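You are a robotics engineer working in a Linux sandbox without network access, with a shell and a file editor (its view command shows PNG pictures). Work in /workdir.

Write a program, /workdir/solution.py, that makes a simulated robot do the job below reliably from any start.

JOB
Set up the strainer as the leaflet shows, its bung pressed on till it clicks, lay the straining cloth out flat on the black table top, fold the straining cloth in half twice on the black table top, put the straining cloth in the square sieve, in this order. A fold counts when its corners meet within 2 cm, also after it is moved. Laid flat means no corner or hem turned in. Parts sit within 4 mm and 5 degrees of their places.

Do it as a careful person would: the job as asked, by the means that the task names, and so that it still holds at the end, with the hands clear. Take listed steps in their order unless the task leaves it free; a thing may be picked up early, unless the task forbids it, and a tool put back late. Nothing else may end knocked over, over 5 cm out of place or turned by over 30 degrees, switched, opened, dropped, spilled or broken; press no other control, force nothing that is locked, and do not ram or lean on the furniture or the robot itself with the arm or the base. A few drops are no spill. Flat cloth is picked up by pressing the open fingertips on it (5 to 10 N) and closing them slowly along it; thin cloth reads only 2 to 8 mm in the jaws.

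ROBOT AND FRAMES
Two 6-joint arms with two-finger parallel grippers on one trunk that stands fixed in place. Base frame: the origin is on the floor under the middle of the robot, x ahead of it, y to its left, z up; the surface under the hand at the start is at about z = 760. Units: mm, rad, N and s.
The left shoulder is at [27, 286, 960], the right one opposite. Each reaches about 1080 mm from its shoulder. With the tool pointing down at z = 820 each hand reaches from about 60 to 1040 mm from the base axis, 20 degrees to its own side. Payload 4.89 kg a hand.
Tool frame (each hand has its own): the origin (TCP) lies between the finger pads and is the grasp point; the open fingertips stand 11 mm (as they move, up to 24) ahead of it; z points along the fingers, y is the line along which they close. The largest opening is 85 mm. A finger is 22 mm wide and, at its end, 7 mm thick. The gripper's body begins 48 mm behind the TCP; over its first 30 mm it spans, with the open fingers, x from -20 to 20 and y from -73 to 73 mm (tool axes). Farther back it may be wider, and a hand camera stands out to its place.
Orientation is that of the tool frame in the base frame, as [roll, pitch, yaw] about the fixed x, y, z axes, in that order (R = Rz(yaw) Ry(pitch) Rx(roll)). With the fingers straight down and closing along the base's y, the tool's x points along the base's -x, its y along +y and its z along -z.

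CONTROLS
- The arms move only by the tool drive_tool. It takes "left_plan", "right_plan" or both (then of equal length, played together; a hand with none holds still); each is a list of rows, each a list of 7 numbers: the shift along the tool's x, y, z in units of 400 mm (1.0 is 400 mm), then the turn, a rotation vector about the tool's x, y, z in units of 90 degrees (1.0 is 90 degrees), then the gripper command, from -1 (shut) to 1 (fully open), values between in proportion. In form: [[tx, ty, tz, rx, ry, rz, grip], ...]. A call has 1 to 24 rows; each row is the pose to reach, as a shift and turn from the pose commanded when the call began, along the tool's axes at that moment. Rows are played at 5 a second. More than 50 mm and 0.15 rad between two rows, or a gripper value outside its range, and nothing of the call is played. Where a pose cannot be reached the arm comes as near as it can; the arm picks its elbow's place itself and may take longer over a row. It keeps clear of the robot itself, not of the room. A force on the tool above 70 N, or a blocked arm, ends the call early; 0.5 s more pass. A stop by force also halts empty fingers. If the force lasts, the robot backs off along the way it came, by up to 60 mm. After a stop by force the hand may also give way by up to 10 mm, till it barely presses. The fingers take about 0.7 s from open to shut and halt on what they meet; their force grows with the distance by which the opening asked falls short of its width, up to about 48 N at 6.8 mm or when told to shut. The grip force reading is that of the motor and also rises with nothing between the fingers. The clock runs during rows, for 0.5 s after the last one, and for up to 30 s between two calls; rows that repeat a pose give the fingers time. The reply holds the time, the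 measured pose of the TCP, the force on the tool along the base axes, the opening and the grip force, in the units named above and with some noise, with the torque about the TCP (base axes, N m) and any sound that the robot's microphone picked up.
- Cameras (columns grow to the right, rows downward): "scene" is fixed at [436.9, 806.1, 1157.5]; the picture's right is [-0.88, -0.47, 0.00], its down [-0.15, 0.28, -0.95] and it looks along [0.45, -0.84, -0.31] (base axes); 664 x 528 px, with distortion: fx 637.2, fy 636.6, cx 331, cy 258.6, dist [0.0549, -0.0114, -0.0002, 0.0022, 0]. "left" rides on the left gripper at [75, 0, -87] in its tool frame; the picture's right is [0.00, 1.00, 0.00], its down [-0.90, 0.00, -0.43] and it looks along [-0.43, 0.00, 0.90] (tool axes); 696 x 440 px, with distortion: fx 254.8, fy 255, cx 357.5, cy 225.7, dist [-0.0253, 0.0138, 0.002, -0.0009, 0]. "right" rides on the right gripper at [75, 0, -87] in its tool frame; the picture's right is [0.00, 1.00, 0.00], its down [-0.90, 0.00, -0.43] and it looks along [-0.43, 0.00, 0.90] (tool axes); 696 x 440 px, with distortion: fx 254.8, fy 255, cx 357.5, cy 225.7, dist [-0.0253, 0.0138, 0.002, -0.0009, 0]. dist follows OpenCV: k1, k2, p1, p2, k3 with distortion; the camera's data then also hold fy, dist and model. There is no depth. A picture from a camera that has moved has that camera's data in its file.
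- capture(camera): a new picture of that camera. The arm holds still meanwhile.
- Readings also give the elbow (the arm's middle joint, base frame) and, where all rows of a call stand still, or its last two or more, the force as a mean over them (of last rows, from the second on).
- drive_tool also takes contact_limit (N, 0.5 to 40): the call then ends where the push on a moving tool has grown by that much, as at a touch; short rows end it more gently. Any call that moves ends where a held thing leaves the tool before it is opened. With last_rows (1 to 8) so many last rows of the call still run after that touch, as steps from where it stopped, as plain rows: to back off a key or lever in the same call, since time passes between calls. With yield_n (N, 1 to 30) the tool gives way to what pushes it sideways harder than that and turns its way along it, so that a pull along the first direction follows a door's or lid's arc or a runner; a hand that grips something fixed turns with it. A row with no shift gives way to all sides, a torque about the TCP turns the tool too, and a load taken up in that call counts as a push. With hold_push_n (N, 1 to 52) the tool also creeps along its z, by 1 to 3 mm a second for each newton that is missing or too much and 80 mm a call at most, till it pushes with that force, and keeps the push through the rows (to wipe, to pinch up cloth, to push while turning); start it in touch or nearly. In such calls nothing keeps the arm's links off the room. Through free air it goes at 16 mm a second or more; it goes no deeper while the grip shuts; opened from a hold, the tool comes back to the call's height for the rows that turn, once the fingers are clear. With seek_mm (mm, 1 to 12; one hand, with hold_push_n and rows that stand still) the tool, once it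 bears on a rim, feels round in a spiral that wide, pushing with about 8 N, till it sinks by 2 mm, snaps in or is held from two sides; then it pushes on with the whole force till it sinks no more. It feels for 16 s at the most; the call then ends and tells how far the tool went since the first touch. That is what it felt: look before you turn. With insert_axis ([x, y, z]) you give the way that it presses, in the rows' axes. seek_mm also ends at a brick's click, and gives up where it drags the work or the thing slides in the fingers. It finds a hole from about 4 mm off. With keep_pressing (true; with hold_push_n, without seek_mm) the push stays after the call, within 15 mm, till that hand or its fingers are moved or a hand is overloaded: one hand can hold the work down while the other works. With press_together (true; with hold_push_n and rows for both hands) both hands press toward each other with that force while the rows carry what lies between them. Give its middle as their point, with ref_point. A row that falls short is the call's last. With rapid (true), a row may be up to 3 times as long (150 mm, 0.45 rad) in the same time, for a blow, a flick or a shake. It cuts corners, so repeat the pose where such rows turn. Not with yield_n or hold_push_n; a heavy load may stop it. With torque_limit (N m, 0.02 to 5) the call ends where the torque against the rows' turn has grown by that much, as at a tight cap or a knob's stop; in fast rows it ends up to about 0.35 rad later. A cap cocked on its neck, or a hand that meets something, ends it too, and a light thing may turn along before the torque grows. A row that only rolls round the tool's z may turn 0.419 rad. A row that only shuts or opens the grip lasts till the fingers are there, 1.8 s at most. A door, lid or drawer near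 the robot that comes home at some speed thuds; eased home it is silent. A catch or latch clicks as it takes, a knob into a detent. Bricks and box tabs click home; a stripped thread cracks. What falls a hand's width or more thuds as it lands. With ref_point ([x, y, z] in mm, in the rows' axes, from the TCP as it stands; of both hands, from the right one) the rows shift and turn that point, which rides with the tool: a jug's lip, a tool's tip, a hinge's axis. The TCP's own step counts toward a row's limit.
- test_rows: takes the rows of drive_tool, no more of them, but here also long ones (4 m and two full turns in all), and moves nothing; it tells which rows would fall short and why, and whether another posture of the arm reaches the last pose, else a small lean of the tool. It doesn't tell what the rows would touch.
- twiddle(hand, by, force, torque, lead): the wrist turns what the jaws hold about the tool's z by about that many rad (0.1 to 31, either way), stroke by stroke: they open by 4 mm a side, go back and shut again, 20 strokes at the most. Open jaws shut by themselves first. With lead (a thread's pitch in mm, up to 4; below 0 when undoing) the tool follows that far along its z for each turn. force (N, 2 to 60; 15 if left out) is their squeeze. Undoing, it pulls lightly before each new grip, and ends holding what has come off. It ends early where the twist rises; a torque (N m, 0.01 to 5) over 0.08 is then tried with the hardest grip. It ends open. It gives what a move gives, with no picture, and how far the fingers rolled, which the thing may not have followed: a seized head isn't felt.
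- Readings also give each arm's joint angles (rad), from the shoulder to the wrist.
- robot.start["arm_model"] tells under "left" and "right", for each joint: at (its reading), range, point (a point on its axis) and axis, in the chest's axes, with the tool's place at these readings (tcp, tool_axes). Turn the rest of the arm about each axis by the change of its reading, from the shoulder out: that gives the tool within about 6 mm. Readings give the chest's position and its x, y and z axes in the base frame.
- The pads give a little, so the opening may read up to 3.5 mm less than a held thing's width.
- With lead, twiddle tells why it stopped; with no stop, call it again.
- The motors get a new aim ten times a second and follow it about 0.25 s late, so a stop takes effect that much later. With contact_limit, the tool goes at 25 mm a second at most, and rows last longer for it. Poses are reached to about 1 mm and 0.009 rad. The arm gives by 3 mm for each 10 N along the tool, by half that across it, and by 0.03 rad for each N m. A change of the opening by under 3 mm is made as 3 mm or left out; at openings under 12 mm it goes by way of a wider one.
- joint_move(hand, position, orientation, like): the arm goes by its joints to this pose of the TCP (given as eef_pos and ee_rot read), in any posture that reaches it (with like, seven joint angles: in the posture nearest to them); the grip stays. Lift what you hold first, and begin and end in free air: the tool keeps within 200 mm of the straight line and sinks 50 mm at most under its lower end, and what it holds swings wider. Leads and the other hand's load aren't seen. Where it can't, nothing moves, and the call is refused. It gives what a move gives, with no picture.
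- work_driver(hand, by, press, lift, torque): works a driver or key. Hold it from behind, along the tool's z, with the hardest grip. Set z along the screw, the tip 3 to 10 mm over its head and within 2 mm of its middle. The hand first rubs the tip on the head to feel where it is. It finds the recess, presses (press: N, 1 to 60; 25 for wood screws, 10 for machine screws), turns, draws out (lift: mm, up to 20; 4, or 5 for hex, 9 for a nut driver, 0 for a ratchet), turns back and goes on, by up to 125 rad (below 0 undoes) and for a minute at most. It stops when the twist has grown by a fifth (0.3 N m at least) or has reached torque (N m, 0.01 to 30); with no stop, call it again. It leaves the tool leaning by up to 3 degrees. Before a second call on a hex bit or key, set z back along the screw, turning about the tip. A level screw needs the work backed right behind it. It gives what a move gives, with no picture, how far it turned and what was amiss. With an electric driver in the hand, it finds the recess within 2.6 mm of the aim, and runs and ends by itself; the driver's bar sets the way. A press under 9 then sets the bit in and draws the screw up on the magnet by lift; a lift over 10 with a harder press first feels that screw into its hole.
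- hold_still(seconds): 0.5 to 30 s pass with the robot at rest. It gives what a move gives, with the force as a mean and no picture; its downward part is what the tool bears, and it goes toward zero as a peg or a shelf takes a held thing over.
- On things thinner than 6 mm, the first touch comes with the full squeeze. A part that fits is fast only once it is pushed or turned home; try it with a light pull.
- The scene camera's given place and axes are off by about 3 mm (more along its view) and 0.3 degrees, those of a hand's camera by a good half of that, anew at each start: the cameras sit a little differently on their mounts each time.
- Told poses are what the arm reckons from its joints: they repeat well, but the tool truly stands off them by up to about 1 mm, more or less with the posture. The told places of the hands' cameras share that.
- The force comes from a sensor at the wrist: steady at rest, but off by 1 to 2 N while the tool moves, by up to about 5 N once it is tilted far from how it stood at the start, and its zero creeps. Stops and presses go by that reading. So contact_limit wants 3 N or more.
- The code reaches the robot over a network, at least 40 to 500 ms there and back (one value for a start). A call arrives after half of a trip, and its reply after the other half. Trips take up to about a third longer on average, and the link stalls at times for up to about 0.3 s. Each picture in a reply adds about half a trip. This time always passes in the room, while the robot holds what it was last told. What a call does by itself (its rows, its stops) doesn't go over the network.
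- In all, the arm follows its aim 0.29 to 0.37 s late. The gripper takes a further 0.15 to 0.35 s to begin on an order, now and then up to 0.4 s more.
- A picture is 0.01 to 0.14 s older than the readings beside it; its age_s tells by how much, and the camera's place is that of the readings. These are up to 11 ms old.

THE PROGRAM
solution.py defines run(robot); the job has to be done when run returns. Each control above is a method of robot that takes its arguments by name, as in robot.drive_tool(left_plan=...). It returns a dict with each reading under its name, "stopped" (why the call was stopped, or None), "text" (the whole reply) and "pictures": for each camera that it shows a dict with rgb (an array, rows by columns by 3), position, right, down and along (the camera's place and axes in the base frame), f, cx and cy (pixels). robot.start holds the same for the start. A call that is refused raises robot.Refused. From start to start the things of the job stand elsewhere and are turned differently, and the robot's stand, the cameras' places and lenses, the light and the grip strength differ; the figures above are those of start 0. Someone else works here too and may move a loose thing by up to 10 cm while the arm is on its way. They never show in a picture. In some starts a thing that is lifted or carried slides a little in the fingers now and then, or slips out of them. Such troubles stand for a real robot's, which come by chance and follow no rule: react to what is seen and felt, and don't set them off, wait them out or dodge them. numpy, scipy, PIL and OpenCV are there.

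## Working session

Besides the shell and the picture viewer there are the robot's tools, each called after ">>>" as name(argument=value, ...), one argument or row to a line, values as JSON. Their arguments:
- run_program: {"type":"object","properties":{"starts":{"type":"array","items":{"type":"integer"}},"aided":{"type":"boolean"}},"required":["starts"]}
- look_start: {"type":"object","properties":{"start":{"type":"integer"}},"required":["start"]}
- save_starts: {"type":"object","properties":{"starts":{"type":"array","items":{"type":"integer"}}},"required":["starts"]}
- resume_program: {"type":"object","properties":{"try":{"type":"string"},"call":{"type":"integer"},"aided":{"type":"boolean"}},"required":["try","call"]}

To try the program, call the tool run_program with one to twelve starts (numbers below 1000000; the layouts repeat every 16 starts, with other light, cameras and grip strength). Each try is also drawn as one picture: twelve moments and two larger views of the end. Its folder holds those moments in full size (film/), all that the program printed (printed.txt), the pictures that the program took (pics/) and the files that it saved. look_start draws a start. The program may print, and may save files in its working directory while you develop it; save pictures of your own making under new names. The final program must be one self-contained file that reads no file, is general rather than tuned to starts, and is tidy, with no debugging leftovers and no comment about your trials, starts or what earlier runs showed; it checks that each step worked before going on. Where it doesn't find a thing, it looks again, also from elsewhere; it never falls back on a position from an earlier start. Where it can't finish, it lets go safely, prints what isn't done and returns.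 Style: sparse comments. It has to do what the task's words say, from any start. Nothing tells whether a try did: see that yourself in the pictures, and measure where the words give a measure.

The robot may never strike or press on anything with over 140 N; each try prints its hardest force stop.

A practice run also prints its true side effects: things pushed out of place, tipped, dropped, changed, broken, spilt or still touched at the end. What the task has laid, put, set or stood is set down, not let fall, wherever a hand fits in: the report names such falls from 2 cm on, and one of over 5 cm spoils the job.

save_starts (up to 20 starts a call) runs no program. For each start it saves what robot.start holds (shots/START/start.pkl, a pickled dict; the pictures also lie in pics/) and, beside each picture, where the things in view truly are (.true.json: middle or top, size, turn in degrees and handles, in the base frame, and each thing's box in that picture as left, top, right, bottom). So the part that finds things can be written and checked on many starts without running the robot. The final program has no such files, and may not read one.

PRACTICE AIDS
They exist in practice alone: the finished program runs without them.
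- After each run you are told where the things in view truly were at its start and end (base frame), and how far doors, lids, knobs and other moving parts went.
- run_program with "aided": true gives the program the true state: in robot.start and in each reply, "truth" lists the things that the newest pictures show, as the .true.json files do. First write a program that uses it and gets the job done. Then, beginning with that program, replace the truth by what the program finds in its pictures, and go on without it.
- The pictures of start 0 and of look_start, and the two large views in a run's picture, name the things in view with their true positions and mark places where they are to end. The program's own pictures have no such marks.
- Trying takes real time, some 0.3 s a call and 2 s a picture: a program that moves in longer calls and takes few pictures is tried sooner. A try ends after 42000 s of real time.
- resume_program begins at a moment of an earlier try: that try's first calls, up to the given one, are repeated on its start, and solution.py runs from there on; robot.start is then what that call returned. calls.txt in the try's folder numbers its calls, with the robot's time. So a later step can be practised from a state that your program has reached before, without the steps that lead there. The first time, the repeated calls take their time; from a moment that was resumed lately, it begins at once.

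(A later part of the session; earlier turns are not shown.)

```bash
cd /workdir; cat dev/c_parts.py dev/d_table.py
```

```text
# ---------------------------------------------------------------- the parts in pictures

def square_outline(side, along):
    """Points on the four sides of a square about the origin, and their outward directions."""
    sides = [toward(k * np.pi / 2) for k in range(4)]
    points = [d * side / 2 + np.outer(along, np.cross(UP, d)) for d in sides]
    return np.vstack(points), np.repeat(sides, len(along), axis=0)


def pan_outline(pose, view=None):
    """pose: x, y, yaw. The bars run along the pan's x."""
    along = np.r_[-104:-80:4, -59:-10:4, 11:60:4, 84:105:4]
    points, outward = square_outline(PAN_SIDE, along)
    R = turn(UP * pose[2])
    return at(pose, TABLE + PAN_HEIGHT) + points @ R.T, outward @ R.T


def sieve_frame(pose):
    return turn([pose[4], pose[5], 0]) @ turn(UP * pose[3])


def sieve_outline(pose, view=None):
    """pose: the middle of the rim, yaw, two tilts."""
    points, outward = square_outline(SIEVE_SIDE, np.arange(-88, 89, 5.5))
    R = sieve_frame(pose)
    points, outward = pose[:3] + points @ R.T, outward @ R.T
    if view is not None:
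        points -= np.outer(((view.pos - points) * outward).sum(1) > 0, R[:, 2] * SIEVE_HEIGHT)
    return points, outward


def search_pan(views):
    """The pan's place and its yaw up to a quarter turn: a square of edges at the height of its rim."""
    grid = Grid((200, -500), (1200, 800), 2.0)
    plane = grid.plane(TABLE + PAN_HEIGHT)
    slopes, foreign = [], np.zeros(grid.shape, np.float32)
    for view in views:
        flat, seen = np.log(view.sample(view.grey, plane) + 20), view.sees(plane)
        seen = morph(seen, cv2.MORPH_ERODE, 2)
        slopes.append([cv2.Sobel(flat, cv2.CV_32F, *d, ksize=3) * seen / 8 for d in ((0, 1), (1, 0))] + [seen])
        coloured = np.maximum(view.tint(1), view.tint(2)) > 0.12
        foreign = np.maximum(foreign, view.sample(coloured.astype(np.float32), plane) * seen)
    weight = np.maximum(sum(s[2].astype(np.float32) for s in slopes), 1.5)
    plain = cv2.blur(foreign, (90, 90)) < 0.04
    half, size = PAN_SIDE / 2 / grid.step, 171
    best = (0.0, None)
    for yaw in np.radians(np.arange(0, 90, 2.0)):
        sides = []
        for k in range(4):
            d = toward(yaw + k * np.pi / 2)[:2]
            fall = sum(np.clip(-(gx * d[0] + gy * d[1]), 0, 0.08) for gx, gy, _ in slopes) / weight
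            ends = size // 2 + half * (d + np.outer([-0.95, 0.95], [-d[1], d[0]]))
            kernel = np.zeros((size, size), np.float32)
            cv2.line(kernel, *(tuple(int(round(16 * c)) for c in e[::-1]) for e in ends), 1.0, 1, shift=4)
            sides.append(cv2.filter2D(cv2.dilate(fall.astype(np.float32), disc(1)), -1, kernel / kernel.sum()))
        score = (np.mean(sides, 0) + np.min(sides, 0)) * plain
        cell = np.unravel_index(np.argmax(score), grid.shape)
        if score[cell] > best[0]:
            best = score[cell], np.r_[grid.place(cell), yaw]
    return best[1] if best[0] > 0.06 else None


def notch_evidence(views, pose):
    """How much more the rim is broken at the notches' places on the pan's x walls than on its y walls."""
    score = np.zeros(2)
    offsets = np.arange(-14, 14.1, 1.0)
    for view in views:
        for k in range(4):
            d = toward(pose[2] + k * np.pi / 2)
            for notch in NOTCHES:
                rim = at(pose, TABLE + PAN_HEIGHT) + d * (PAN_SIDE / 2 - 1.5)
                rim = rim + np.outer(notch + offsets, np.cross(UP, d))
                if view.sees(rim).all():
                    level = np.log(view.sample(view.grey, rim) + 10)
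                    gap = level[np.abs(offsets) < 5].mean()
                    score[k % 2] += np.clip(min(level[:5].mean(), level[-5:].mean()) - gap, -0.3, 0.3)
    return score[0] - score[1]


def bar_frame(pose):
    return turn(UP * pose[3]) @ turn([0, pose[4], 0])


def bar_outline(pose, view):
    """pose: the middle, yaw, pitch."""
    half = BAR_LENGTH / 2
    points, outward = [], []
    for s in (-1, 1):
        edge = [([x, s * BAR_WIDTH / 2], [0, s]) for x in np.arange(-102, 103, 4.0)]
        edge += [([s * half, y], [s, 0]) for y in np.arange(-7, 7.1, 1.4)]
        edge += [([e * (half - x), s * HEAD_WIDTH / 2], [0, s]) for x in (3, 4, 5) for e in (-1, 1)]
        points += [[*p, BAR_HEIGHT / 2] for p, _ in edge]
        outward += [[*d, 0] for _, d in edge]
    R = bar_frame(pose)
    points, outward = pose[:3] + np.array(points) @ R.T, np.array(outward) @ R.T
    points -= np.outer(((view.pos - points) * outward).sum(1) > 0, R[:, 2] * BAR_HEIGHT)
    return points, outward


def whiteness(view):
    return view.colour.min(2)


def greenness(view):
    return view.colour @ np.float32([-0.5, 1, -0.5])


def bar_clarity(view, pose):
    """How white a streak is, and how far it stands out from what lies beside it and beyond its ends."""
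    level, frame = np.log(whiteness(view) + 20), bar_frame(pose)

    def lightest(xs, ys):
        points = pose[:3] + box_corners(xs, ys, (0,)) @ frame.T
        return np.where(view.sees(points), view.sample(level, points), 0).reshape(len(xs), -1).max(1)

    xs = np.arange(-110, 111, 10.0)
    shaft, beside = lightest(xs, (-3, 0, 3)), lightest(xs, (-17, 17))
    if (shaft > 0).sum() < 10:
        return 0.0
    own = np.median(shaft[shaft > 0])
    stands_out = min(np.percentile((shaft - beside)[shaft > 0], 25), own - lightest((-142, 142), (-3, 0, 3)).max())
    return stands_out + min(own - np.percentile(level[view.clear > 0], 99), 0)


def search_bars(view, z, low=(200, -750), high=(1150, 750)):
    """Places and yaws of bar-sized white streaks."""
    grid = Grid(low, high, 2.0)
    plane = grid.plane(z)
    seen = view.sees(plane)
    level = cv2.GaussianBlur(np.log(view.sample(whiteness(view), plane) + 20), (0, 0), 1.0)

    def shifted(image, d):
        M = np.float32([[1, 0, -d[1] / grid.step], [0, 1, -d[0] / grid.step]])
        return cv2.warpAffine(image, M, image.shape[::-1], borderMode=cv2.BORDER_REPLICATE)

    seen = seen & (view.sample(np.maximum(view.tint(1), view.tint(2)), plane) < 0.07)
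    best, yaws = np.zeros(grid.shape, np.float32), np.zeros(grid.shape)
    for yaw in np.radians(np.arange(0, 180, 2.0)):
        d, n = toward(yaw)[:2], toward(yaw + np.pi / 2)[:2]
        ridge = np.clip(level - np.maximum(shifted(level, n * 15), shifted(level, -n * 15)), 0, 0.4) * seen
        kernel = np.zeros((121, 121), np.float32)
        ends = 60 + np.outer([-1, 1], d) * (BAR_LENGTH / 2 - 2) / grid.step
        cv2.line(kernel, *(tuple(int(round(16 * c)) for c in e[::-1]) for e in ends), 1.0, 1, shift=4)
        score = cv2.filter2D(ridge.astype(np.float32), -1, kernel / kernel.sum())
        beyond = np.maximum(*(shifted(ridge.astype(np.float32), s * d * (BAR_LENGTH / 2 + 22)) for s in (-1, 1)))
        score -= 0.8 * beyond
        yaws[score > best] = yaw
        best = np.maximum(best, score)
    found = []
    while best.max() > 0.2 and len(found) < 8:
        cell = np.unravel_index(np.argmax(best), grid.shape)
        found.append(np.r_[grid.place(cell), z, yaws[cell], 0.0])
        best[grid.polygon(square(found[-1], yaws[cell], 2 * BAR_LENGTH, 36))] = 0
    return [bar for bar in found if bar_clarity(view, bar) > -0.05]


def streak_ends(view, pose):
    """The rays to the two ends of the white streak through pose."""
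    level, frame, xs = np.log(whiteness(view) + 20), bar_frame(pose), np.arange(0, 230, 1.5)
    lines = [pose[:3] + box_corners(s * xs, (-4, 0, 4), (0,)) @ frame.T for s in (-1, 1)]
    levels = [view.sample(level, line).reshape(-1, 3).max(1) for line in lines]
    own = np.median([along[xs < 70] for along in levels])
    ends = [line[1 + 3 * np.argmax(np.cumsum(np.clip(along - own + 0.17, -0.17, 0.1)))] for line, along in zip(lines, levels)]
    return view.rays(view.project(ends))


def bar_from_ends(views, poses):
    """Where a bar is, at whatever height and slope, from its streaks in several pictures."""
    rays = [streak_ends(v, np.r_[p[:3], poses[0][3] + wrap(p[3] - poses[0][3], np.pi), 0]) for v, p in zip(views, poses)]
    ends = []
    for k in range(2):
        across = [np.eye(3) - np.outer(r[k], r[k]) for r in rays]
        ends.append(np.linalg.lstsq(sum(across), sum(A @ v.pos for A, v in zip(across, views)), rcond=None)[0])
    axis = unit(ends[1] - ends[0])
    return np.r_[np.mean(ends, 0) - UP * BAR_HEIGHT / 2, bearing(axis), -np.arcsin(axis[2])]


def common_mask(views, masks, grid, z, least=2):
    """Where on the plane z every picture that sees the place shows the mask."""
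    plane = grid.plane(z)
    seen = np.array([v.sees(plane) for v in views])
    hit = np.array([v.sample(m.astype(np.uint8) * 255, plane) > 127 for v, m in zip(views, masks)])
    return (hit | ~seen).all(0) & (seen.sum(0) >= min(least, len(views)))


def search_bung(views, grid):
    masks = [morph(v.tint(0) > 0.33, cv2.MORPH_DILATE, 2) for v in views]
    for least in (2, 1):
        for z in (TABLE + 14, TABLE + 40, TABLE + 70):
            found = blobs(common_mask(views, masks, grid, z, least), 330 / grid.step ** 2)
            found = [b for b in found if b.sum() < 3000 / grid.step ** 2]
            if found:
                return at(grid.xy[found[0]].mean(0), z)
    return None


def red_blob(view, near):
    """The whole outline, in pixels, of the bung-sized red thing nearest to a place."""
    size = view.K[0, 0] * BUNG_SIZE / ((near - view.pos) @ view.axes[2])
    best = None
    for blob in blobs(view.tint(0) > 0.3, 0.4 * size ** 2):
        px = np.argwhere(blob)[:, ::-1]
        off = norm(px.mean(0) - view.project(near)) / size
        if off < 5.5 and view.clear[blob].min() > 0 and (best is None or off < best[0]):
            best = off, cv2.convexHull(px.astype(np.float32))[:, 0]
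    return None if best is None else best[1]


def fit_bung(views, near):
    """The bung's middle and axis from its outlines; the axis points to its closed end."""
    outlines = [red_blob(v, near) for v in views]
    if any(o is None for o in outlines):
        return None
    angles = np.linspace(0, 2 * np.pi, 36, endpoint=False)
    fan = np.c_[np.cos(angles), np.sin(angles)]

    def misses(centre, axis, grow):
        a = unit(np.cross(axis, [0.3, 0.5, 0.81]))
        ring = fan @ [a, np.cross(axis, a)] * BUNG_SIZE / 2
        ends = [ring + axis * h for h in (-BUNG_SIZE / 2, BUNG_SIZE / 2 - 2)] + [0.85 * ring + axis * BUNG_SIZE / 2]
        hull = centre + np.vstack(ends)
        return np.concatenate([(v.project(hull) @ fan.T).max(0) + grow - (o @ fan.T).max(0)
                               for v, o in zip(views, outlines)])

    guess = views[-1].on_plane(outlines[-1].mean(0), near[2])
    fits = [least_squares(lambda x: np.r_[misses(x[:3], UP, x[3]), x[3]], np.r_[guess, 0], loss="soft_l1")]
    for yaw in np.arange(4) * np.pi / 4:
        fits.append(least_squares(lambda x: np.r_[misses(x[:3], toward(x[4]), x[3]), x[3]],
                                  np.r_[guess, 0, yaw], loss="soft_l1"))
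    x = min(fits, key=lambda f: f.cost * (1 if len(f.x) == 4 else 1.5)).x
    return x[:3], UP.copy() if len(x) == 4 else toward(x[4])


def shows_hole(view, centre, axis):
    """Whether the bung's end along axis is its open one."""
    a = unit(np.cross(axis, [0.3, 0.5, 0.81]))
    angles = np.linspace(0, 2 * np.pi, 16, endpoint=False)
    ring = np.c_[np.cos(angles), np.sin(angles)] @ [a, np.cross(axis, a)]
    face = centre + axis * BUNG_SIZE / 2
    inner, outer = (np.mean(view.sample(view.colour[..., 0].copy(), face + ring * r)) for r in (3.0, 8.5))
    return inner < 0.8 * outer


def search_sieve(views, grid):
    masks = [morph(v.tint(1) > 0.09, cv2.MORPH_CLOSE, 4) for v in views]
    for z in (TABLE + 30, TABLE + 70):
        for blob in blobs(common_mask(views, masks, grid, z, 1), 22000 / grid.step ** 2):
            (x, y), size, angle = cv2.minAreaRect(grid.xy[blob].astype(np.float32))
            if 150 < min(size) and max(size) < 290:
                return np.array([x, y, z + 12, np.radians(angle), 0, 0])
    return None


def cloth_mask(view, zone):
    """The pixels of light, sharply outlined stuff within zone; gleams on the table have soft outlines."""
    zone = zone & (view.clear > 0)
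    level = np.log(cv2.GaussianBlur(view.grey, (0, 0), 0.8) + 10)
    smooth = cv2.GaussianBlur(view.colour, (0, 0), 2.0)
    warmth = (smooth[..., :2].mean(2) - smooth[..., 2]) / (smooth.mean(2) + 10)
    coloured = np.max([view.tint(0) - 0.12, view.tint(1), view.tint(2)], axis=0) > 0.1
    zone &= ~morph(coloured, cv2.MORPH_DILATE, 2)
    if zone.sum() < 500:
        return np.zeros_like(zone)
    dark = zone & (level <= np.percentile(level[zone], 30))
    score = level - np.median(level[dark]) + 7 * np.clip(warmth - np.median(warmth[dark]), -0.1, 0.1)
    score = ndimage.median_filter(score, 3)
    slope = np.hypot(cv2.Sobel(level, cv2.CV_32F, 1, 0), cv2.Sobel(level, cv2.CV_32F, 0, 1)) / 8
    top = np.percentile(score[zone], 99)
    seeds = np.zeros(zone.shape, np.int32)
    seeds[~zone | morph(score < 0.3 * top, cv2.MORPH_ERODE, 1)] = 1
    seeds[morph(zone & (score > 0.68 * top), cv2.MORPH_ERODE, 1)] = 2
    relief = np.clip(level * 80 - 250, 0, 255).astype(np.uint8)
    mask = cv2.watershed(cv2.merge([relief] * 3), seeds) != 1
    mask &= zone
    keep = np.zeros_like(mask)
    sharp = cv2.dilate(slope, disc(2))
    for blob in blobs(ndimage.binary_fill_holes(mask), 150):
        rim = blob & ~morph(blob, cv2.MORPH_ERODE, 1) & morph(zone, cv2.MORPH_ERODE, 3)
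        if rim.sum() > 20 and np.median(sharp[rim]) > 0.08:
            keep |= blob
    return keep


# ---------------------------------------------------------------- the table

class Table:
    """What stands where on the table, as a map of heights."""

    def __init__(self):
        self.grid = Grid((150, -800), (1250, 850), 3.0)
        self.top = np.zeros(self.grid.shape, bool)
        self.edge, self.things = 0.0, {}
        self.leaflet = np.zeros(self.grid.shape)

    def mark(self, name, corners, height):
        self.things[name] = self.grid.polygon(corners), height

    def heights(self, without=(), margin=0.0):
        out = self.leaflet.copy()
        for name, (mask, height) in self.things.items():
            if name not in without:
                out = np.maximum(out, mask * height)
        if margin:
            out = cv2.dilate(out, disc(np.ceil(margin / self.grid.step)))
        return TABLE + out

    def bare(self, without=()):
        return self.top & (self.heights(without) <= TABLE)

    def room(self, without=()):
        """The distance from each cell to the nearest thing or edge."""
        return ndimage.distance_transform_edt(np.pad(self.bare(without), 1))[1:-1, 1:-1] * self.grid.step

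    def zone(self, view, without=()):
        """The pixels in which only the table top, the cloth or the things named can show."""
        rows, cols = np.indices(view.grey.shape)
        px = np.dstack([cols, rows])[::2, ::2].astype(float)
        heights = self.heights(("cloth", *without), 6.0)
        ok = self.grid.value(morph(self.top, cv2.MORPH_ERODE, 1), view.on_plane(px, TABLE))
        for z in TABLE + np.array([0.5, 20, 40, 60, 84]):
            ok &= self.grid.value(heights, view.on_plane(px, z), 0) < z
        return cv2.resize(ok.astype(np.uint8), view.grey.shape[::-1], interpolation=cv2.INTER_NEAREST) > 0

    def find_top(self, views):
        """The top ends toward the robot where the floor begins to show."""
        grid = self.grid
        floor = []
        for v in views:
            c = cv2.GaussianBlur(v.colour, (0, 0), 1.0)
            floor.append(((c[..., 0] - c[..., 2]) / (c.mean(2) + 10) > 0.17) & (v.tint(0) < 0.25))
        shows = np.zeros(grid.shape, bool)
        for v, mask in zip(views, floor):
            shows |= common_mask([v], [mask], grid, TABLE)
        shows = morph(shows, cv2.MORPH_OPEN, 2)
        x, y = grid.xy[:, 0, 0], grid.xy[0, :, 1]
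        middle = np.abs(y - 50) < 400
        rows = np.flatnonzero((shows[:, middle].mean(1) > 0.3) & (x < 560))
        if not len(rows):
            return False
        band = np.abs(x - x[rows[-1]]) < 40
        ends = [(y[j], x[np.flatnonzero(shows[:, j] & band)[-1]]) for j in np.flatnonzero(middle)
                if (shows[:, j] & band).any()]
        ends = np.array(ends)
        line = least_squares(lambda k: k[0] + k[1] * ends[:, 0] - ends[:, 1], [x[rows[-1]], 0], loss="cauchy", f_scale=3).x
        self.top = grid.xy[..., 0] > line[0] + line[1] * grid.xy[..., 1] + 4
        self.top &= grid.xy[..., 0] < line[0] + TABLE_DEPTH
        self.edge = line[0]
        return True

    def trim_top(self):
        """Sideways, only the stretch that things stand on is known to be table."""
        y = self.grid.xy[..., 1]
        taken = y[self.things["board"][0] | self.things["pan"][0]]
        self.top &= (y > taken.min()) & (y < taken.max() + 15)

    def find_board(self, views):
        grid = self.grid
        masks = [np.maximum(v.tint(2), v.tint(1)) > 0.1 for v in views]
        plane = grid.plane(TABLE + BOARD_HEIGHT)
        votes = sum((v.sample(v.tint(2), plane) > 0.12) * v.sees(plane) * 1.0 for v in views)
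        blue = (votes > 0) & common_mask(views, [morph(m, cv2.MORPH_CLOSE, 8) for m in masks], grid, plane[0, 0, 2], 1)
        blue = morph(morph(blue & (grid.xy[..., 0] > grid.xy[self.top][:, 0].min()), cv2.MORPH_OPEN, 2), cv2.MORPH_CLOSE, 6)
        found = blobs(blue, 25000 / grid.step ** 2)
        if not found:
            return False
        self.mark("board", cv2.boxPoints(cv2.minAreaRect(grid.xy[found[0]].astype(np.float32))), RAIL_HEIGHT)
        return True

    def find_leaflet(self, views):
        """The leaflet's foot is the long straight step from the dark table to white paper."""
        grid = self.grid
        plane = grid.plane(TABLE + 2)
        total, count = np.zeros(grid.shape, np.float32), np.zeros(grid.shape, np.float32)
        for v in views:
            level = np.log(v.sample(whiteness(v), plane) + 20)
            seen = morph(v.sees(plane), cv2.MORPH_ERODE, 3)
            total += np.clip(np.roll(level, -2, 0) - np.roll(level, 2, 0), 0, 0.7) * seen
            count += seen
        step = total / np.maximum(count, 1) * (grid.xy[..., 0] < grid.xy[self.top][:, 0].max() - 60)
        step *= grid.xy[..., 0] > 560
        best = (0.3, None, 0.0)
        for yaw in np.radians(np.arange(-20, 21, 1.0)):
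            kernel = np.zeros((151, 151), np.float32)
            ends = 75 + np.outer([-1, 1], toward(yaw + np.pi / 2)[:2]) * 210 / grid.step
            cv2.line(kernel, *(tuple(int(round(16 * c)) for c in e[::-1]) for e in ends), 1.0, 1, shift=4)
            score = cv2.filter2D(step.astype(np.float32), -1, kernel / kernel.sum()) * (np.abs(grid.xy[..., 1] - 70) < 280)
            cell = np.unravel_index(np.argmax(score), grid.shape)
            if score[cell] > best[0]:
                best = score[cell], grid.place(cell), yaw
        if best[1] is None:
            return False
        behind, aside = np.moveaxis((grid.xy - best[1]) @ turn(UP * best[2])[:2, :2], -1, 0)
        self.leaflet = np.clip(behind * 2.0 + 12, 0, 270) * ((behind > -4) & (np.abs(aside) < 222))
        return True

    def cloth_in(self, views):
        """The cloth's footprint on the map, or None."""
        masks = [cloth_mask(v, self.zone(v)) for v in views]
        found = blobs(morph(common_mask(views, masks, self.grid, TABLE + 4, 1), cv2.MORPH_OPEN, 1), 8000 / self.grid.step ** 2)
        return found[0] if found else None
```

```bash
cd /workdir; cat dev/e_arms.py dev/g_outline.py dev/z_dev.py
```

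```text
# ---------------------------------------------------------------- the arms

def gripper_points(opening):
    """Points on the skin of the gripper and its camera, in the tool's frame."""
    w, tip = opening / 2, tip_length(opening)
    layers = [(tip, 11, w, w + 7), (tip - 22, 12, w, w + 14), (tip - 44, 16, w, w + 26), (tip - 62, 20, 0, max(w + 31, 52))]
    points = [[x, s * y, z] for z, half, inner, outer in layers for s in (-1, 1)
              for x in (-half, 0, half) for y in np.linspace(inner, outer, 3)]
    ring = np.array([toward(a) for a in np.arange(12) * np.pi / 6])
    camera = box_corners((50, 75, 98), (-24, 0, 24), (-72, -115))
    return np.vstack([points, ring * 44 - UP * 75, ring * 46 - UP * 140, ring * 62 - UP * 200, camera])


class Arms:
    def __init__(self, robot, table):
        self.robot, self.table = robot, table
        self.now = robot.start
        self.asked = {h: 85.0 if self.width(h) > 83 else self.width(h) for h in HANDS}
        self.mount = {h: np.zeros(6) for h in HANDS}
        self.load = {h: np.zeros((0, 3)) for h in HANDS}
        self.sounds = ""
        chest = np.array(robot.start["chest position"], float)
        self.base = {h: chest + robot.start["arm_model"][h]["point"][0] for h in HANDS}

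    def pos(self, hand):
        return np.array(self.now[hand + "_eef_pos"], float)

    def rot(self, hand):
        return Rotation.from_euler("xyz", self.now[hand + "_ee_rot"]).as_matrix()

    def width(self, hand):
        return self.now[hand + "_gripper_width"]

    def holds(self, hand):
        squeezes = self.asked[hand] == 0 or self.now[hand + "_grasp_force"] > 8
        return squeezes and self.width(hand) > self.asked[hand] + 0.4

    def tip(self, hand):
        return self.pos(hand) + self.rot(hand)[:, 2] * tip_length(self.width(hand))

    def force(self, hand):
        return np.array(self.now[hand + "_ft_force"], float)

    def torque(self, hand):
        return np.array(self.now[hand + "_wrist_torque"], float)

    def look(self, camera):
        pic = self.robot.capture(camera=camera)["pictures"][camera]
        return View(pic, self.width(camera), self.mount[camera]) if camera in HANDS else View(pic)

    def rest(self, seconds=0.5):
        self.now = self.robot.hold_still(seconds=seconds)

    def azimuth(self, hand, p, R):
        """The direction of the arm's plane."""
        wrist = p - 242 * R[:, 2] - self.base[hand]
        aside = np.arcsin(min(133 / max(norm(wrist[:2]), 1), 1))
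        return bearing(wrist) + (aside if hand == "left" else -aside)

    def slack(self, hand, p, R):
        """How many mm, roughly, the pose lies within the arm's reach; below 0 if outside."""
        wrist = p - 242 * R[:, 2] - self.base[hand]
        azimuth = self.azimuth(hand, p, R)
        out, across = toward(azimuth), toward(azimuth + np.pi / 2)
        elbow_side = wrist - 100 * unit(np.cross(R[:, 2], across))
        span = np.hypot(elbow_side @ out, elbow_side[2])
        twist = abs(wrap(heading_of(R) - azimuth))
        shoulder = self.base[OTHER[hand]] - self.base[hand] + [37, 133 if hand == "left" else -133, 0]
        trunk = min(norm(wrist[:2]) - BODY_CLEAR, norm((wrist - shoulder)[:2]) - 150, wrist[0] - 50)
        return min(803 - span, span - 200, trunk, 400 * (2.9 - twist))

    def balls(self, hand, p, R):
        """The hand, wrist and forearm as balls: x, y, z and radius."""
        azimuth = self.azimuth(hand, p, R)
        out, across = toward(azimuth), toward(azimuth + np.pi / 2)
        wrist = p - 242 * R[:, 2]
        link = wrist - 104 * unit(np.cross(R[:, 2], across))
        cuff = link + across * (135 if hand == "left" else -135)
        reach = cuff - self.base[hand]
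        rise = np.arctan2(reach[2], reach @ out) + np.arccos(min((norm(reach) ** 2 + 26961) / (850 * norm(reach)), 1))
        elbow = self.base[hand] + 425 * (out * np.cos(rise) + UP * np.sin(rise))
        camera = p + R @ CAMERA_AT
        parts = [(p + R @ [0, 22, 0], p + R @ [0, -22, 0], 14), (p + R @ [0, 48, -55], p + R @ [0, -48, -55], 26),
                 (camera, camera, 24), (p - 95 * R[:, 2], wrist - 20 * R[:, 2], 43),
                 (wrist, link, 45), (link, cuff, 45), (cuff, elbow, 46)]
        return np.vstack([np.linspace(np.r_[a, r], np.r_[b, r], int(norm(b - a) / 25) + 2) for a, b, r in parts])

    def gap(self, poses):
        """The least distance between the arms; a hand without a pose stays where it is."""
        a, b = (self.balls(h, *poses.get(h, (self.pos(h), self.rot(h)))[:2]) for h in HANDS)
        return float((np.linalg.norm(a[:, None, :3] - b[:, :3], axis=2) - a[:, None, 3] - b[:, 3]).min())

    def least_gap(self, paths):
        return min(self.gap(dict(zip(paths, poses))) for poses in zip(*paths.values()))

    def clearance(self, p, R, points, heights):
        world = p + points @ R.T
        return float((world[:, 2] - self.table.grid.value(heights, world, TABLE)).min())

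    def plans(self, paths):
        plans = {}
        for hand, path in paths.items():
            p0, R0, rotvec, rows = self.pos(hand), self.rot(hand), np.zeros(3), []
            for p, R, opening in path:
                short = Rotation.from_matrix(R0.T @ R).as_rotvec()
                rotvec = min((short, short - 2 * np.pi * unit(short)), key=lambda v, last=rotvec: norm(v - last))
                rows.append(np.r_[R0.T @ (p - p0) / 400, rotvec / (np.pi / 2), np.clip(opening / 42.5 - 1, -1, 1)].tolist())
            plans[hand + "_plan"] = rows
        return plans

    def reaches(self, ways):
        """Whether the hands can go through these waypoints together."""
        paths = self.rows(ways, 40.0, 0.16)
        if self.least_gap(paths) < min(ARM_GAP - 6, self.gap({}) - 1):
            return False
        count = max(len(path) for path in paths.values())
        picks = np.unique(np.linspace(0, count - 1, 24).round().astype(int))
        try:
            reply = self.robot.test_rows(**self.plans({h: [path[k] for k in picks] for h, path in paths.items()}))
        except self.robot.Refused:
            return False
        return "fall short" not in reply["text"]

    def play(self, paths, **options):
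        """Runs lists of (position, rotation, opening). True if a touch ended them."""
        count = max(len(path) for path in paths.values())
        for first in range(0, count, 24):
            part = {hand: [path[min(k, len(path) - 1)] for k in range(first, min(first + 24, count))]
                    for hand, path in paths.items()}
            plans = self.plans(part)
            self.asked.update({hand: rows[-1][2] for hand, rows in part.items()})
            try:
                self.now = self.robot.drive_tool(**plans, **options)
            except self.robot.Refused as refusal:
                self.rest()
                raise Mishap(f"a move was refused: {refusal}")
            self.sounds += " ".join(line for line in self.now["text"].splitlines() if line.startswith("heard"))
            why = self.now["stopped"]
            if why and ("as much as was asked" in why or "seek_mm" in options):
                return True
            if why:
                raise (Slipped if "left the tool" in why else Mishap)(why)
            for hand, path in paths.items():
                goal = path[min(first + 24, len(path)) - 1][0]
                short = any(key.startswith(hand + " hand out of reach") for key in self.now)
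                if short and norm(self.pos(hand) - goal) > (10 if first + 24 >= count else 25):
                    raise Mishap(f"the {hand} hand can't get there")
        return False

    def rows(self, ways, step, angle=0.13):
        """Even rows through each hand's waypoints (position, rotation, opening); None keeps a value."""
        paths = {hand: [] for hand in ways}
        last = {hand: (self.pos(hand), self.rot(hand), self.asked[hand]) for hand in ways}
        for stage in zip(*ways.values()):
            legs, count = {}, 1
            for hand, way in zip(ways, stage):
                p0, R0, _ = last[hand]
                way = (*way, None, None)[:3]
                p, R, opening = (old if new is None else new for old, new in zip(last[hand], way))
                p = np.asarray(p, float)
                a0, a1 = self.azimuth(hand, p0, R0), self.azimuth(hand, p, R)
                swing = wrap(heading_of(R) - a1) - wrap(heading_of(R0) - a0) + wrap(a1 - a0)
                tilt = Rotation.from_matrix(R0.T @ turn(-UP * swing) @ R).as_rotvec()
                legs[hand], last[hand] = (p0, R0, p, swing, tilt, opening), (p, R, opening)
                count = max(count, norm(p - p0) / step, np.hypot(swing, norm(tilt)) / angle)
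            count = int(np.ceil(count))
            for hand, (p0, R0, p, swing, tilt, opening) in legs.items():
                paths[hand] += [(p0 + (p - p0) * f, turn(UP * swing * f) @ R0 @ turn(tilt * f), opening)
                                for f in np.arange(1, count + 1) / count]
        return paths

    def move_all(self, ways, step=44.0, **options):
        return self.play(self.rows(ways, step), **options)

    def move(self, hand, p=None, R=None, opening=None, step=44.0, **options):
        return self.move_all({hand: [(p, R, opening)]}, step, **options)

    def settle(self, hand, p, R):
        for _ in range(3):
            if norm(self.pos(hand) - p) < 0.45 and Rotation.from_matrix(R.T @ self.rot(hand)).magnitude() < 0.0025:
                return
            self.move(hand, p, R)

    def jaws(self, hand, opening):
        self.play({hand: [(self.pos(hand), self.rot(hand), opening)] * 3})

    def route(self, hand, p, R, opening=None, margin=18.0):
        """Waypoints up, across at the least height that clears everything, and down."""
        p0, R0 = self.pos(hand), self.rot(hand)
        opening = self.asked[hand] if opening is None else opening
        points = np.vstack([gripper_points(max(opening, self.width(hand))), self.load[hand]])
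        heights = self.table.heights(margin=12)
        level = self.rows({hand: [(at(p, p0[2]), R)]}, 20.0)[hand]
        z = p0[2] + margin - min(self.clearance(q, Q, points, heights) for q, Q, _ in level + [(p0, R0, 0)])
        if z <= min(p0[2], p[2]):
            return [(p0, R0), (p, R, opening), (p,)]
        return [(at(p0, max(z, p0[2])), R0), (at(p, max(z, p[2])), R, opening), (p,)]

    def travel(self, hand, p, R, opening=None, step=44.0):
        self.give_way(OTHER[hand], p)
        self.move_all({hand: self.route(hand, p, R, opening)}, step)
        if norm(self.pos(hand) - p) > 4:
            self.move(hand, p, R, step=step)
        if norm(self.pos(hand) - p) > 8:
            raise Mishap(f"the {hand} hand doesn't get to its place")

    def home(self, hand):
        return at(self.base[hand] + [380, 40 if hand == "left" else -40, 0], TABLE + 270), down()

    def park(self, hand):
        if norm(self.pos(hand) - self.home(hand)[0]) > 20:
            self.move_all({hand: self.route(hand, *self.home(hand), margin=40)})

    def part(self):
        """Steps the hands away from each other while the arms are close."""
        heights = self.table.heights(("cloth",), 12)
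        steps = [40 * unit(step) for step in itertools.product((-1, 0, 1), (-1, 0, 1), (0, 1)) if any(step)]
        for _ in range(8):
            if self.gap({}) > 2 * ARM_GAP:
                return
            poses = [(hand, self.pos(hand) + step, self.rot(hand)) for hand in HANDS for step in steps]
            free = [(hand, p, R) for hand, p, R in poses
                    if self.slack(hand, p, R) > 0 and self.clearance(p, R, gripper_points(self.width(hand)), heights) > 0]
            with suppress(Mishap, ValueError):
                self.move(*max(free, key=lambda pose: self.gap({pose[0]: pose[1:]})), step=15.0)

    def give_way(self, hand, p):
        """Parks an idle hand that is near where the other one is going."""
        side = 1 if hand == "left" else -1
        inner = min(side * self.pos(hand)[1], side * self.base[hand][1])
        if not self.holds(hand) and inner - max(side * p[1], side * self.pos(OTHER[hand])[1]) < 330:
            self.park(hand)

    def eye_pose(self, hand, target, heading, height, ahead, lean=0.0):
        """A pose with the camera so far over and behind the target, or as near to that as is safe."""
        heights, points = self.table.heights(margin=12), gripper_points(85)
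        inward = unit(at(self.base[hand] - target, 0))
        for back in np.arange(0, 260, 15.0):
            R = down(heading, lean)
            p = target + UP * height - toward(heading) * ahead + inward * back - R @ CAMERA_AT
            if self.slack(hand, p, R) > 0 and self.clearance(p, R, points, heights) > 25:
                return p, R
        return None

    def inspect(self, hand, target, heading, height, ahead, opening=85.0):
        for change in (0, 0.5, -0.5, 1.0, -1.0, np.pi):
            pose = self.eye_pose(hand, np.asarray(target, float)[:3], heading + change, height, ahead)
            if pose is not None:
                self.travel(hand, *pose, opening)
                return self.look(hand)
        raise Mishap(f"the {hand} hand can't look there")



# ---------------------------------------------------------------- the cloth in pictures

def fit_line(points):
    """A point on the line through points, and its direction from the first to the last."""
    middle = points.mean(0)
    d = np.linalg.svd(points - middle, full_matrices=False)[2][0]
    return middle, d * np.sign(d @ (points[-1] - points[0]))


def cross(a, b):
    return a[..., 0] * b[..., 1] - a[..., 1] * b[..., 0]


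def crossing(a, b):
    return a[0] + a[1] * cross(b[0] - a[0], b[1]) / (cross(a[1], b[1]) or 1e-9)


class Corner:
    """A point of the outline where it turns sharply, and how much it looks like one of the cloth's own corners."""

    def __init__(self, outline, index):
        self.index = index
        runs = [outline.stretch(index, index + s * 160) for s in (1, -1)]
        lines = [fit_line(run[3:20]) for run in runs]
        self.tip, self.blunt = outline.points[index], norm(crossing(*lines) - outline.points[index])
        if self.blunt < 12:
            self.tip = (self.tip + crossing(*lines)) / 2
        self.angle = np.degrees(np.arccos(np.clip(lines[0][1] @ lines[1][1], -1, 1)))
        self.hems = [at(d, 0) for _, d in lines]
        self.inward = unit(sum(self.hems))
        self.straight = []
        for run, (middle, d) in zip(runs, lines):
            off = np.abs(cross(run - middle, d)) - 0.08 * np.linalg.norm(run - self.tip, axis=1)
            self.straight.append(outline.SPACING * (3 + np.argmax(np.r_[off[3:] > 1.5, True])))
        inside = self.tip + np.array([a * lines[0][1] + b * lines[1][1]
                                      for a in range(6, 50, 3) for b in range(6, 56 - a, 3)])
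        inside = np.c_[inside, np.full(len(inside), TABLE + 2)]
        levels = [np.log(v.sample(v.grey, inside) + 10) for v in outline.views if v.sees(inside).all()]
        self.rough = np.mean([level.std() for level in levels]) if levels else 0.1
        self.quality = np.exp(-0.5 * ((self.angle - 90) / 16) ** 2 - max(self.blunt - 3, 0) / 8 - self.rough / 0.15)
        self.quality *= np.clip(min(self.straight) / 70, 0.4, 1)


class Outline:
    """The cloth's outline on a level, as evenly spaced points, anticlockwise."""

    SPACING = 2.0

    def __init__(self, views, grid, z, blob, unknown):
        self.views, self.grid, self.z = views, grid, z
        contour = max(cv2.findContours(blob.astype(np.uint8), cv2.RETR_EXTERNAL, cv2.CHAIN_APPROX_NONE)[0], key=len)
        points = ndimage.gaussian_filter1d(grid.place(contour[:, 0, ::-1]), 1.0, axis=0, mode="wrap")
        self.area = cross(points, np.roll(points, -1, 0)).sum() / 2
        points, self.area = points[::int(np.sign(self.area))], abs(self.area)
        way = np.r_[0, np.cumsum(np.linalg.norm(np.diff(points, axis=0), axis=1))]
        self.points = np.stack([np.interp(np.arange(0, way[-1], self.SPACING), way, c) for c in points.T], 1)
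        self.cut = grid.value(morph(unknown, cv2.MORPH_DILATE, 3), self.points, True)
        self.middle = (self.points.min(0) + self.points.max(0)) / 2

    @classmethod
    def find(cls, views, zones, masks, near, z=TABLE + 2):
        grid = Grid(near[:2] - 450, near[:2] + 450, 1.25)
        plane = grid.plane(z)
        seen = np.array([v.sample((zone & (v.clear > 0)).astype(np.uint8) * 255, plane) > 250 for v, zone in zip(views, zones)])
        hit = np.array([v.sample(mask.astype(np.uint8) * 255, plane) > 127 for v, mask in zip(views, masks)])
        found = blobs(morph((hit | ~seen).all(0) & seen.any(0), cv2.MORPH_OPEN, 1), 4000 / grid.step ** 2)
        return cls(views, grid, z, found[0], ~seen.any(0)) if found else None

    def stretch(self, first, last):
        return self.points[np.arange(first, last, 1 if last > first else -1) % len(self.points)]

    def corners(self):
        ahead, behind = (np.roll(self.points, s * 12, 0) - self.points for s in (-1, 1))
        inner = np.arctan2(cross(ahead, behind), (ahead * behind).sum(1)) % (2 * np.pi)
        sharpest = (inner == ndimage.minimum_filter1d(inner, 21, mode="wrap")) & (inner < np.radians(145))
        return [Corner(self, i) for i in np.flatnonzero(sharpest & ~ndimage.maximum_filter1d(self.cut, 15, mode="wrap"))]

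    def hem(self, corner, sense):
        """The outline from a corner on, for as long as it runs without a kink."""
        run = self.stretch(corner.index, corner.index + sense * 165)
        heading = np.unwrap(np.arctan2(*(run[8:] - run[:-8]).T[::-1]))
        kink = np.abs(heading[8:] - heading[:-8]) > 0.5
        kink |= np.abs(heading[8:] - heading[4]) > 0.8
        kink[:6] = False
        return run[:10 + np.argmax(np.r_[kink, True])]

    def to_bulge(self, corner, rng):
        """The outline from a corner to a place that stands well out to one side of it."""
        offsets = self.points - corner.tip
        score = np.abs(cross(offsets, unit(offsets.mean(0)))) + 25 * np.sign(cross(offsets, offsets.mean(0))) * rng.normal()
        score -= np.maximum(np.abs(np.linalg.norm(offsets, axis=1) - rng.uniform(170, 250)) - 30, 0)
        count = int(wrap(np.argmax(score) - corner.index, len(self.points)))
        return self.stretch(corner.index, corner.index + np.sign(count) * max(abs(count) + 13, 40))

    def steps(self, a, b):
        return int(wrap(b.index - a.index, len(self.points)))

    def between(self, a, b):
        """The outline's length between two corners, the shorter way round, and how far it strays from straight."""
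        run = self.stretch(a.index, a.index + self.steps(a, b))
        return len(run) * self.SPACING, np.abs(cross(run - a.tip, unit(b.tip - a.tip))).max()

    def quad(self):
        """The four corners of the best quadrilateral, how far the outline misses each, and its worst stray."""
        box = cv2.boxPoints(cv2.minAreaRect(self.points.astype(np.float32)))
        box = box[np.argsort([bearing(c - box.mean(0)) for c in box])]
        ends = [int(np.argmax(self.points @ (unit(c - box[k - 1]) + unit(c - box[(k + 1) % 4])))) for k, c in enumerate(box)]
        sides = [self.stretch(a, a + max((b - a) % len(self.points), 12)) for a, b in zip(ends, np.roll(ends, -1))]
        lines = [[fit_line(part) for part in (side[4:][:len(side) // 3 + 2], side[:-4][-len(side) // 3 - 2:])] for side in sides]
        corners = np.array([crossing(lines[k - 1][1], lines[k][0]) for k in range(4)])
        blunt = np.array([np.linalg.norm(self.points - c, axis=1).min() for c in corners])
        stray = max(np.abs(cross(side - corners[k], unit(corners[(k + 1) % 4] - corners[k]))).max() for k, side in enumerate(sides))
        return corners, blunt, stray

    def shadows(self, polygon):
        """The area of narrow shadows within a polygon, such as a flap casts."""
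        inside, areas = morph(self.grid.polygon(polygon), cv2.MORPH_ERODE, 10) > 0, []
        for view in self.views:
            grey = cv2.GaussianBlur(view.sample(view.grey.astype(np.float32), self.grid.plane(self.z)), (0, 0), 1.0)
            areas.append((inside & (grey < 0.85 * cv2.morphologyEx(grey, cv2.MORPH_CLOSE, disc(8)))).sum() * self.grid.step ** 2)
        return min(areas)


def side_lengths(corners):
    return np.linalg.norm(np.roll(corners, -1, 0) - corners, axis=1)


import pickle, builtins, traceback, time, os, re
np.set_printoptions(precision=2, suppress=True, linewidth=200, legacy="1.25")
_S = {"t": 0.0, "n": 0, "meta": [], "calls": 0}
_m = re.search(r"start(\d+)", os.getcwd())
START = int(_m.group(1)) if _m else -1

def print(*a, **k):
    with open("log.txt", "a") as f:
        builtins.print(f"[{_S['calls']} {_S['t']:.0f}s p{_S['n']}]", *a, file=f)
    with open("clock.txt", "a") as f:
        builtins.print(_S['calls'], _S['t'], time.time(), str(a[0])[:20], file=f)

log = print

class Spy:
    def __init__(self, robot):
        self._r, self.start, self.Refused = robot, robot.start, robot.Refused
        self.truth = robot.start.get("truth")
        if "arm_model" not in self.start or "left_eef_pos" not in self.start:
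            self.start = dict(self.hold_still(seconds=0.5))
            self.start["arm_model"] = {"left": {"point": [[60, 420, 0]]}, "right": {"point": [[60, -420, 0]]}}
    def __getattr__(self, name):
        f = getattr(self._r, name)
        def call(**k):
            r = f(**k)
            _S["calls"] += 1
            _S["t"] = r.get("time", _S["t"])
            if name == "capture":
                self.truth = r.get("truth"); self.pic = r["pictures"][k["camera"]]
            extra = [l for l in r["text"].split("\n") if not l.startswith(("left_", "right_", "chest", "time", "taken", "stops so far")) and "as much as was" not in l and "joints allow" not in l and "every row" not in l]
            if len(extra) == 1 and extra[0].startswith("stops so far") and "|" not in extra[0]: extra = []
            if extra: print("   >>", " | ".join(extra)[:130 if name == "test_rows" else 300])
            return r
        return call

_look = Arms.look
def _look2(self, camera):
    v = _look(self, camera)
    _S["n"] += 1
    pic = {k: x for k, x in self.robot.pic.items() if k != "rgb"}
    _S["meta"].append(dict(pic=pic, cam=camera, opening=self.width(camera) if camera in HANDS else None, mount=self.mount.get(camera),
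                           truth=self.robot.truth, call=_S["calls"], tag=_S.pop("tag", None), now={k: x for k, x in self.now.items() if k not in ("pictures", "text", "truth", "arm_model")}))
    pickle.dump(_S["meta"], open("meta.pkl", "wb"))
    v.truth = self.robot.truth
    for t in v.truth or []:
        if t["name"] == "straining cloth" and _S.get("cloth"):
            K = np.array(t["own_corners"])
            print("   truth", K.astype(int).tolist(), t["top_z"], t["lies_open"], np.linalg.norm(K - np.roll(K, -1, 0), axis=1).astype(int))
    return v
Arms.look = _look2

def peek(job, tag=None):
    _S["tag"] = tag
    v = job.arms.look("scene")
    t = [t for t in v.truth or [] if t["name"] == "straining cloth"]
    return np.array(t[0]["own_corners"]) if t else None

def tip_log(job, tag):
    arms = job.arms
    if not job.arms.robot.start.get("truth") and not job.arms.robot.truth: return
    _S["cloth"] = False; K = peek(job); _S["cloth"] = True
    if K is None: return
    if tag.startswith("ease"):
        _S["ref"] = {h: (arms.tip(h), unit(at(arms.tip(h) - arms.tip(OTHER[h]), 0)), int(np.argmin(np.linalg.norm(K - arms.tip(h), axis=1)))) for h in HANDS}
    log("TIPS", tag, [(h[0], [round((K[k] - p) @ o), round((K[k] - p) @ job.crease), round(K[k][2] - TABLE)], round((arms.tip(h) - p) @ o), round(arms.tip(h)[2] - TABLE), round(job.spots[h].opening)) for h, (p, o, k) in _S["ref"].items()])

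def state(job, *cams):
    a = job.arms
    cloth = _S.get("cloth"); _S["cloth"] = False
    K = peek(job, "state")
    for h in cams:
        _S["tag"] = "grip"; a.look(h)
    _S["cloth"] = cloth
    hands = [(round(a.width(h), 1), (a.tip(h) - UP * TABLE).round().astype(int).tolist()) for h in HANDS]
    if K is None: return hands
    return hands, (K - UP * TABLE).round().astype(int).tolist(), "gap", int(max(norm(p - q) for p in K for q in K))

_recover = Bench.recover
def _recover2(self):
    _S["mishaps"] = _S.get("mishaps", 0) + 1
    if _S["mishaps"] > _S.get("cap", 12): raise RuntimeError("dev cap")
    _recover(self)
Bench.recover = _recover2

_do_cloth = Job.do_cloth
def _do_cloth2(job):
    _S["cloth"] = True; _S["mishaps"] = 0; print("ASSEMBLED")
    pickle.dump(dict(table=job.table.__dict__ | {"grid": None}, pan=job.pan, sieve=job.sieve, mount=job.arms.mount), open("state.pkl", "wb"))
    _do_cloth(job); print("FINISHED", peek(job))
Job.do_cloth = _do_cloth2
main = run

def run(robot):
    try:
        main(Spy(robot))
    except BaseException:
        print(traceback.format_exc())
        builtins.print(traceback.format_exc().splitlines()[-1])
```

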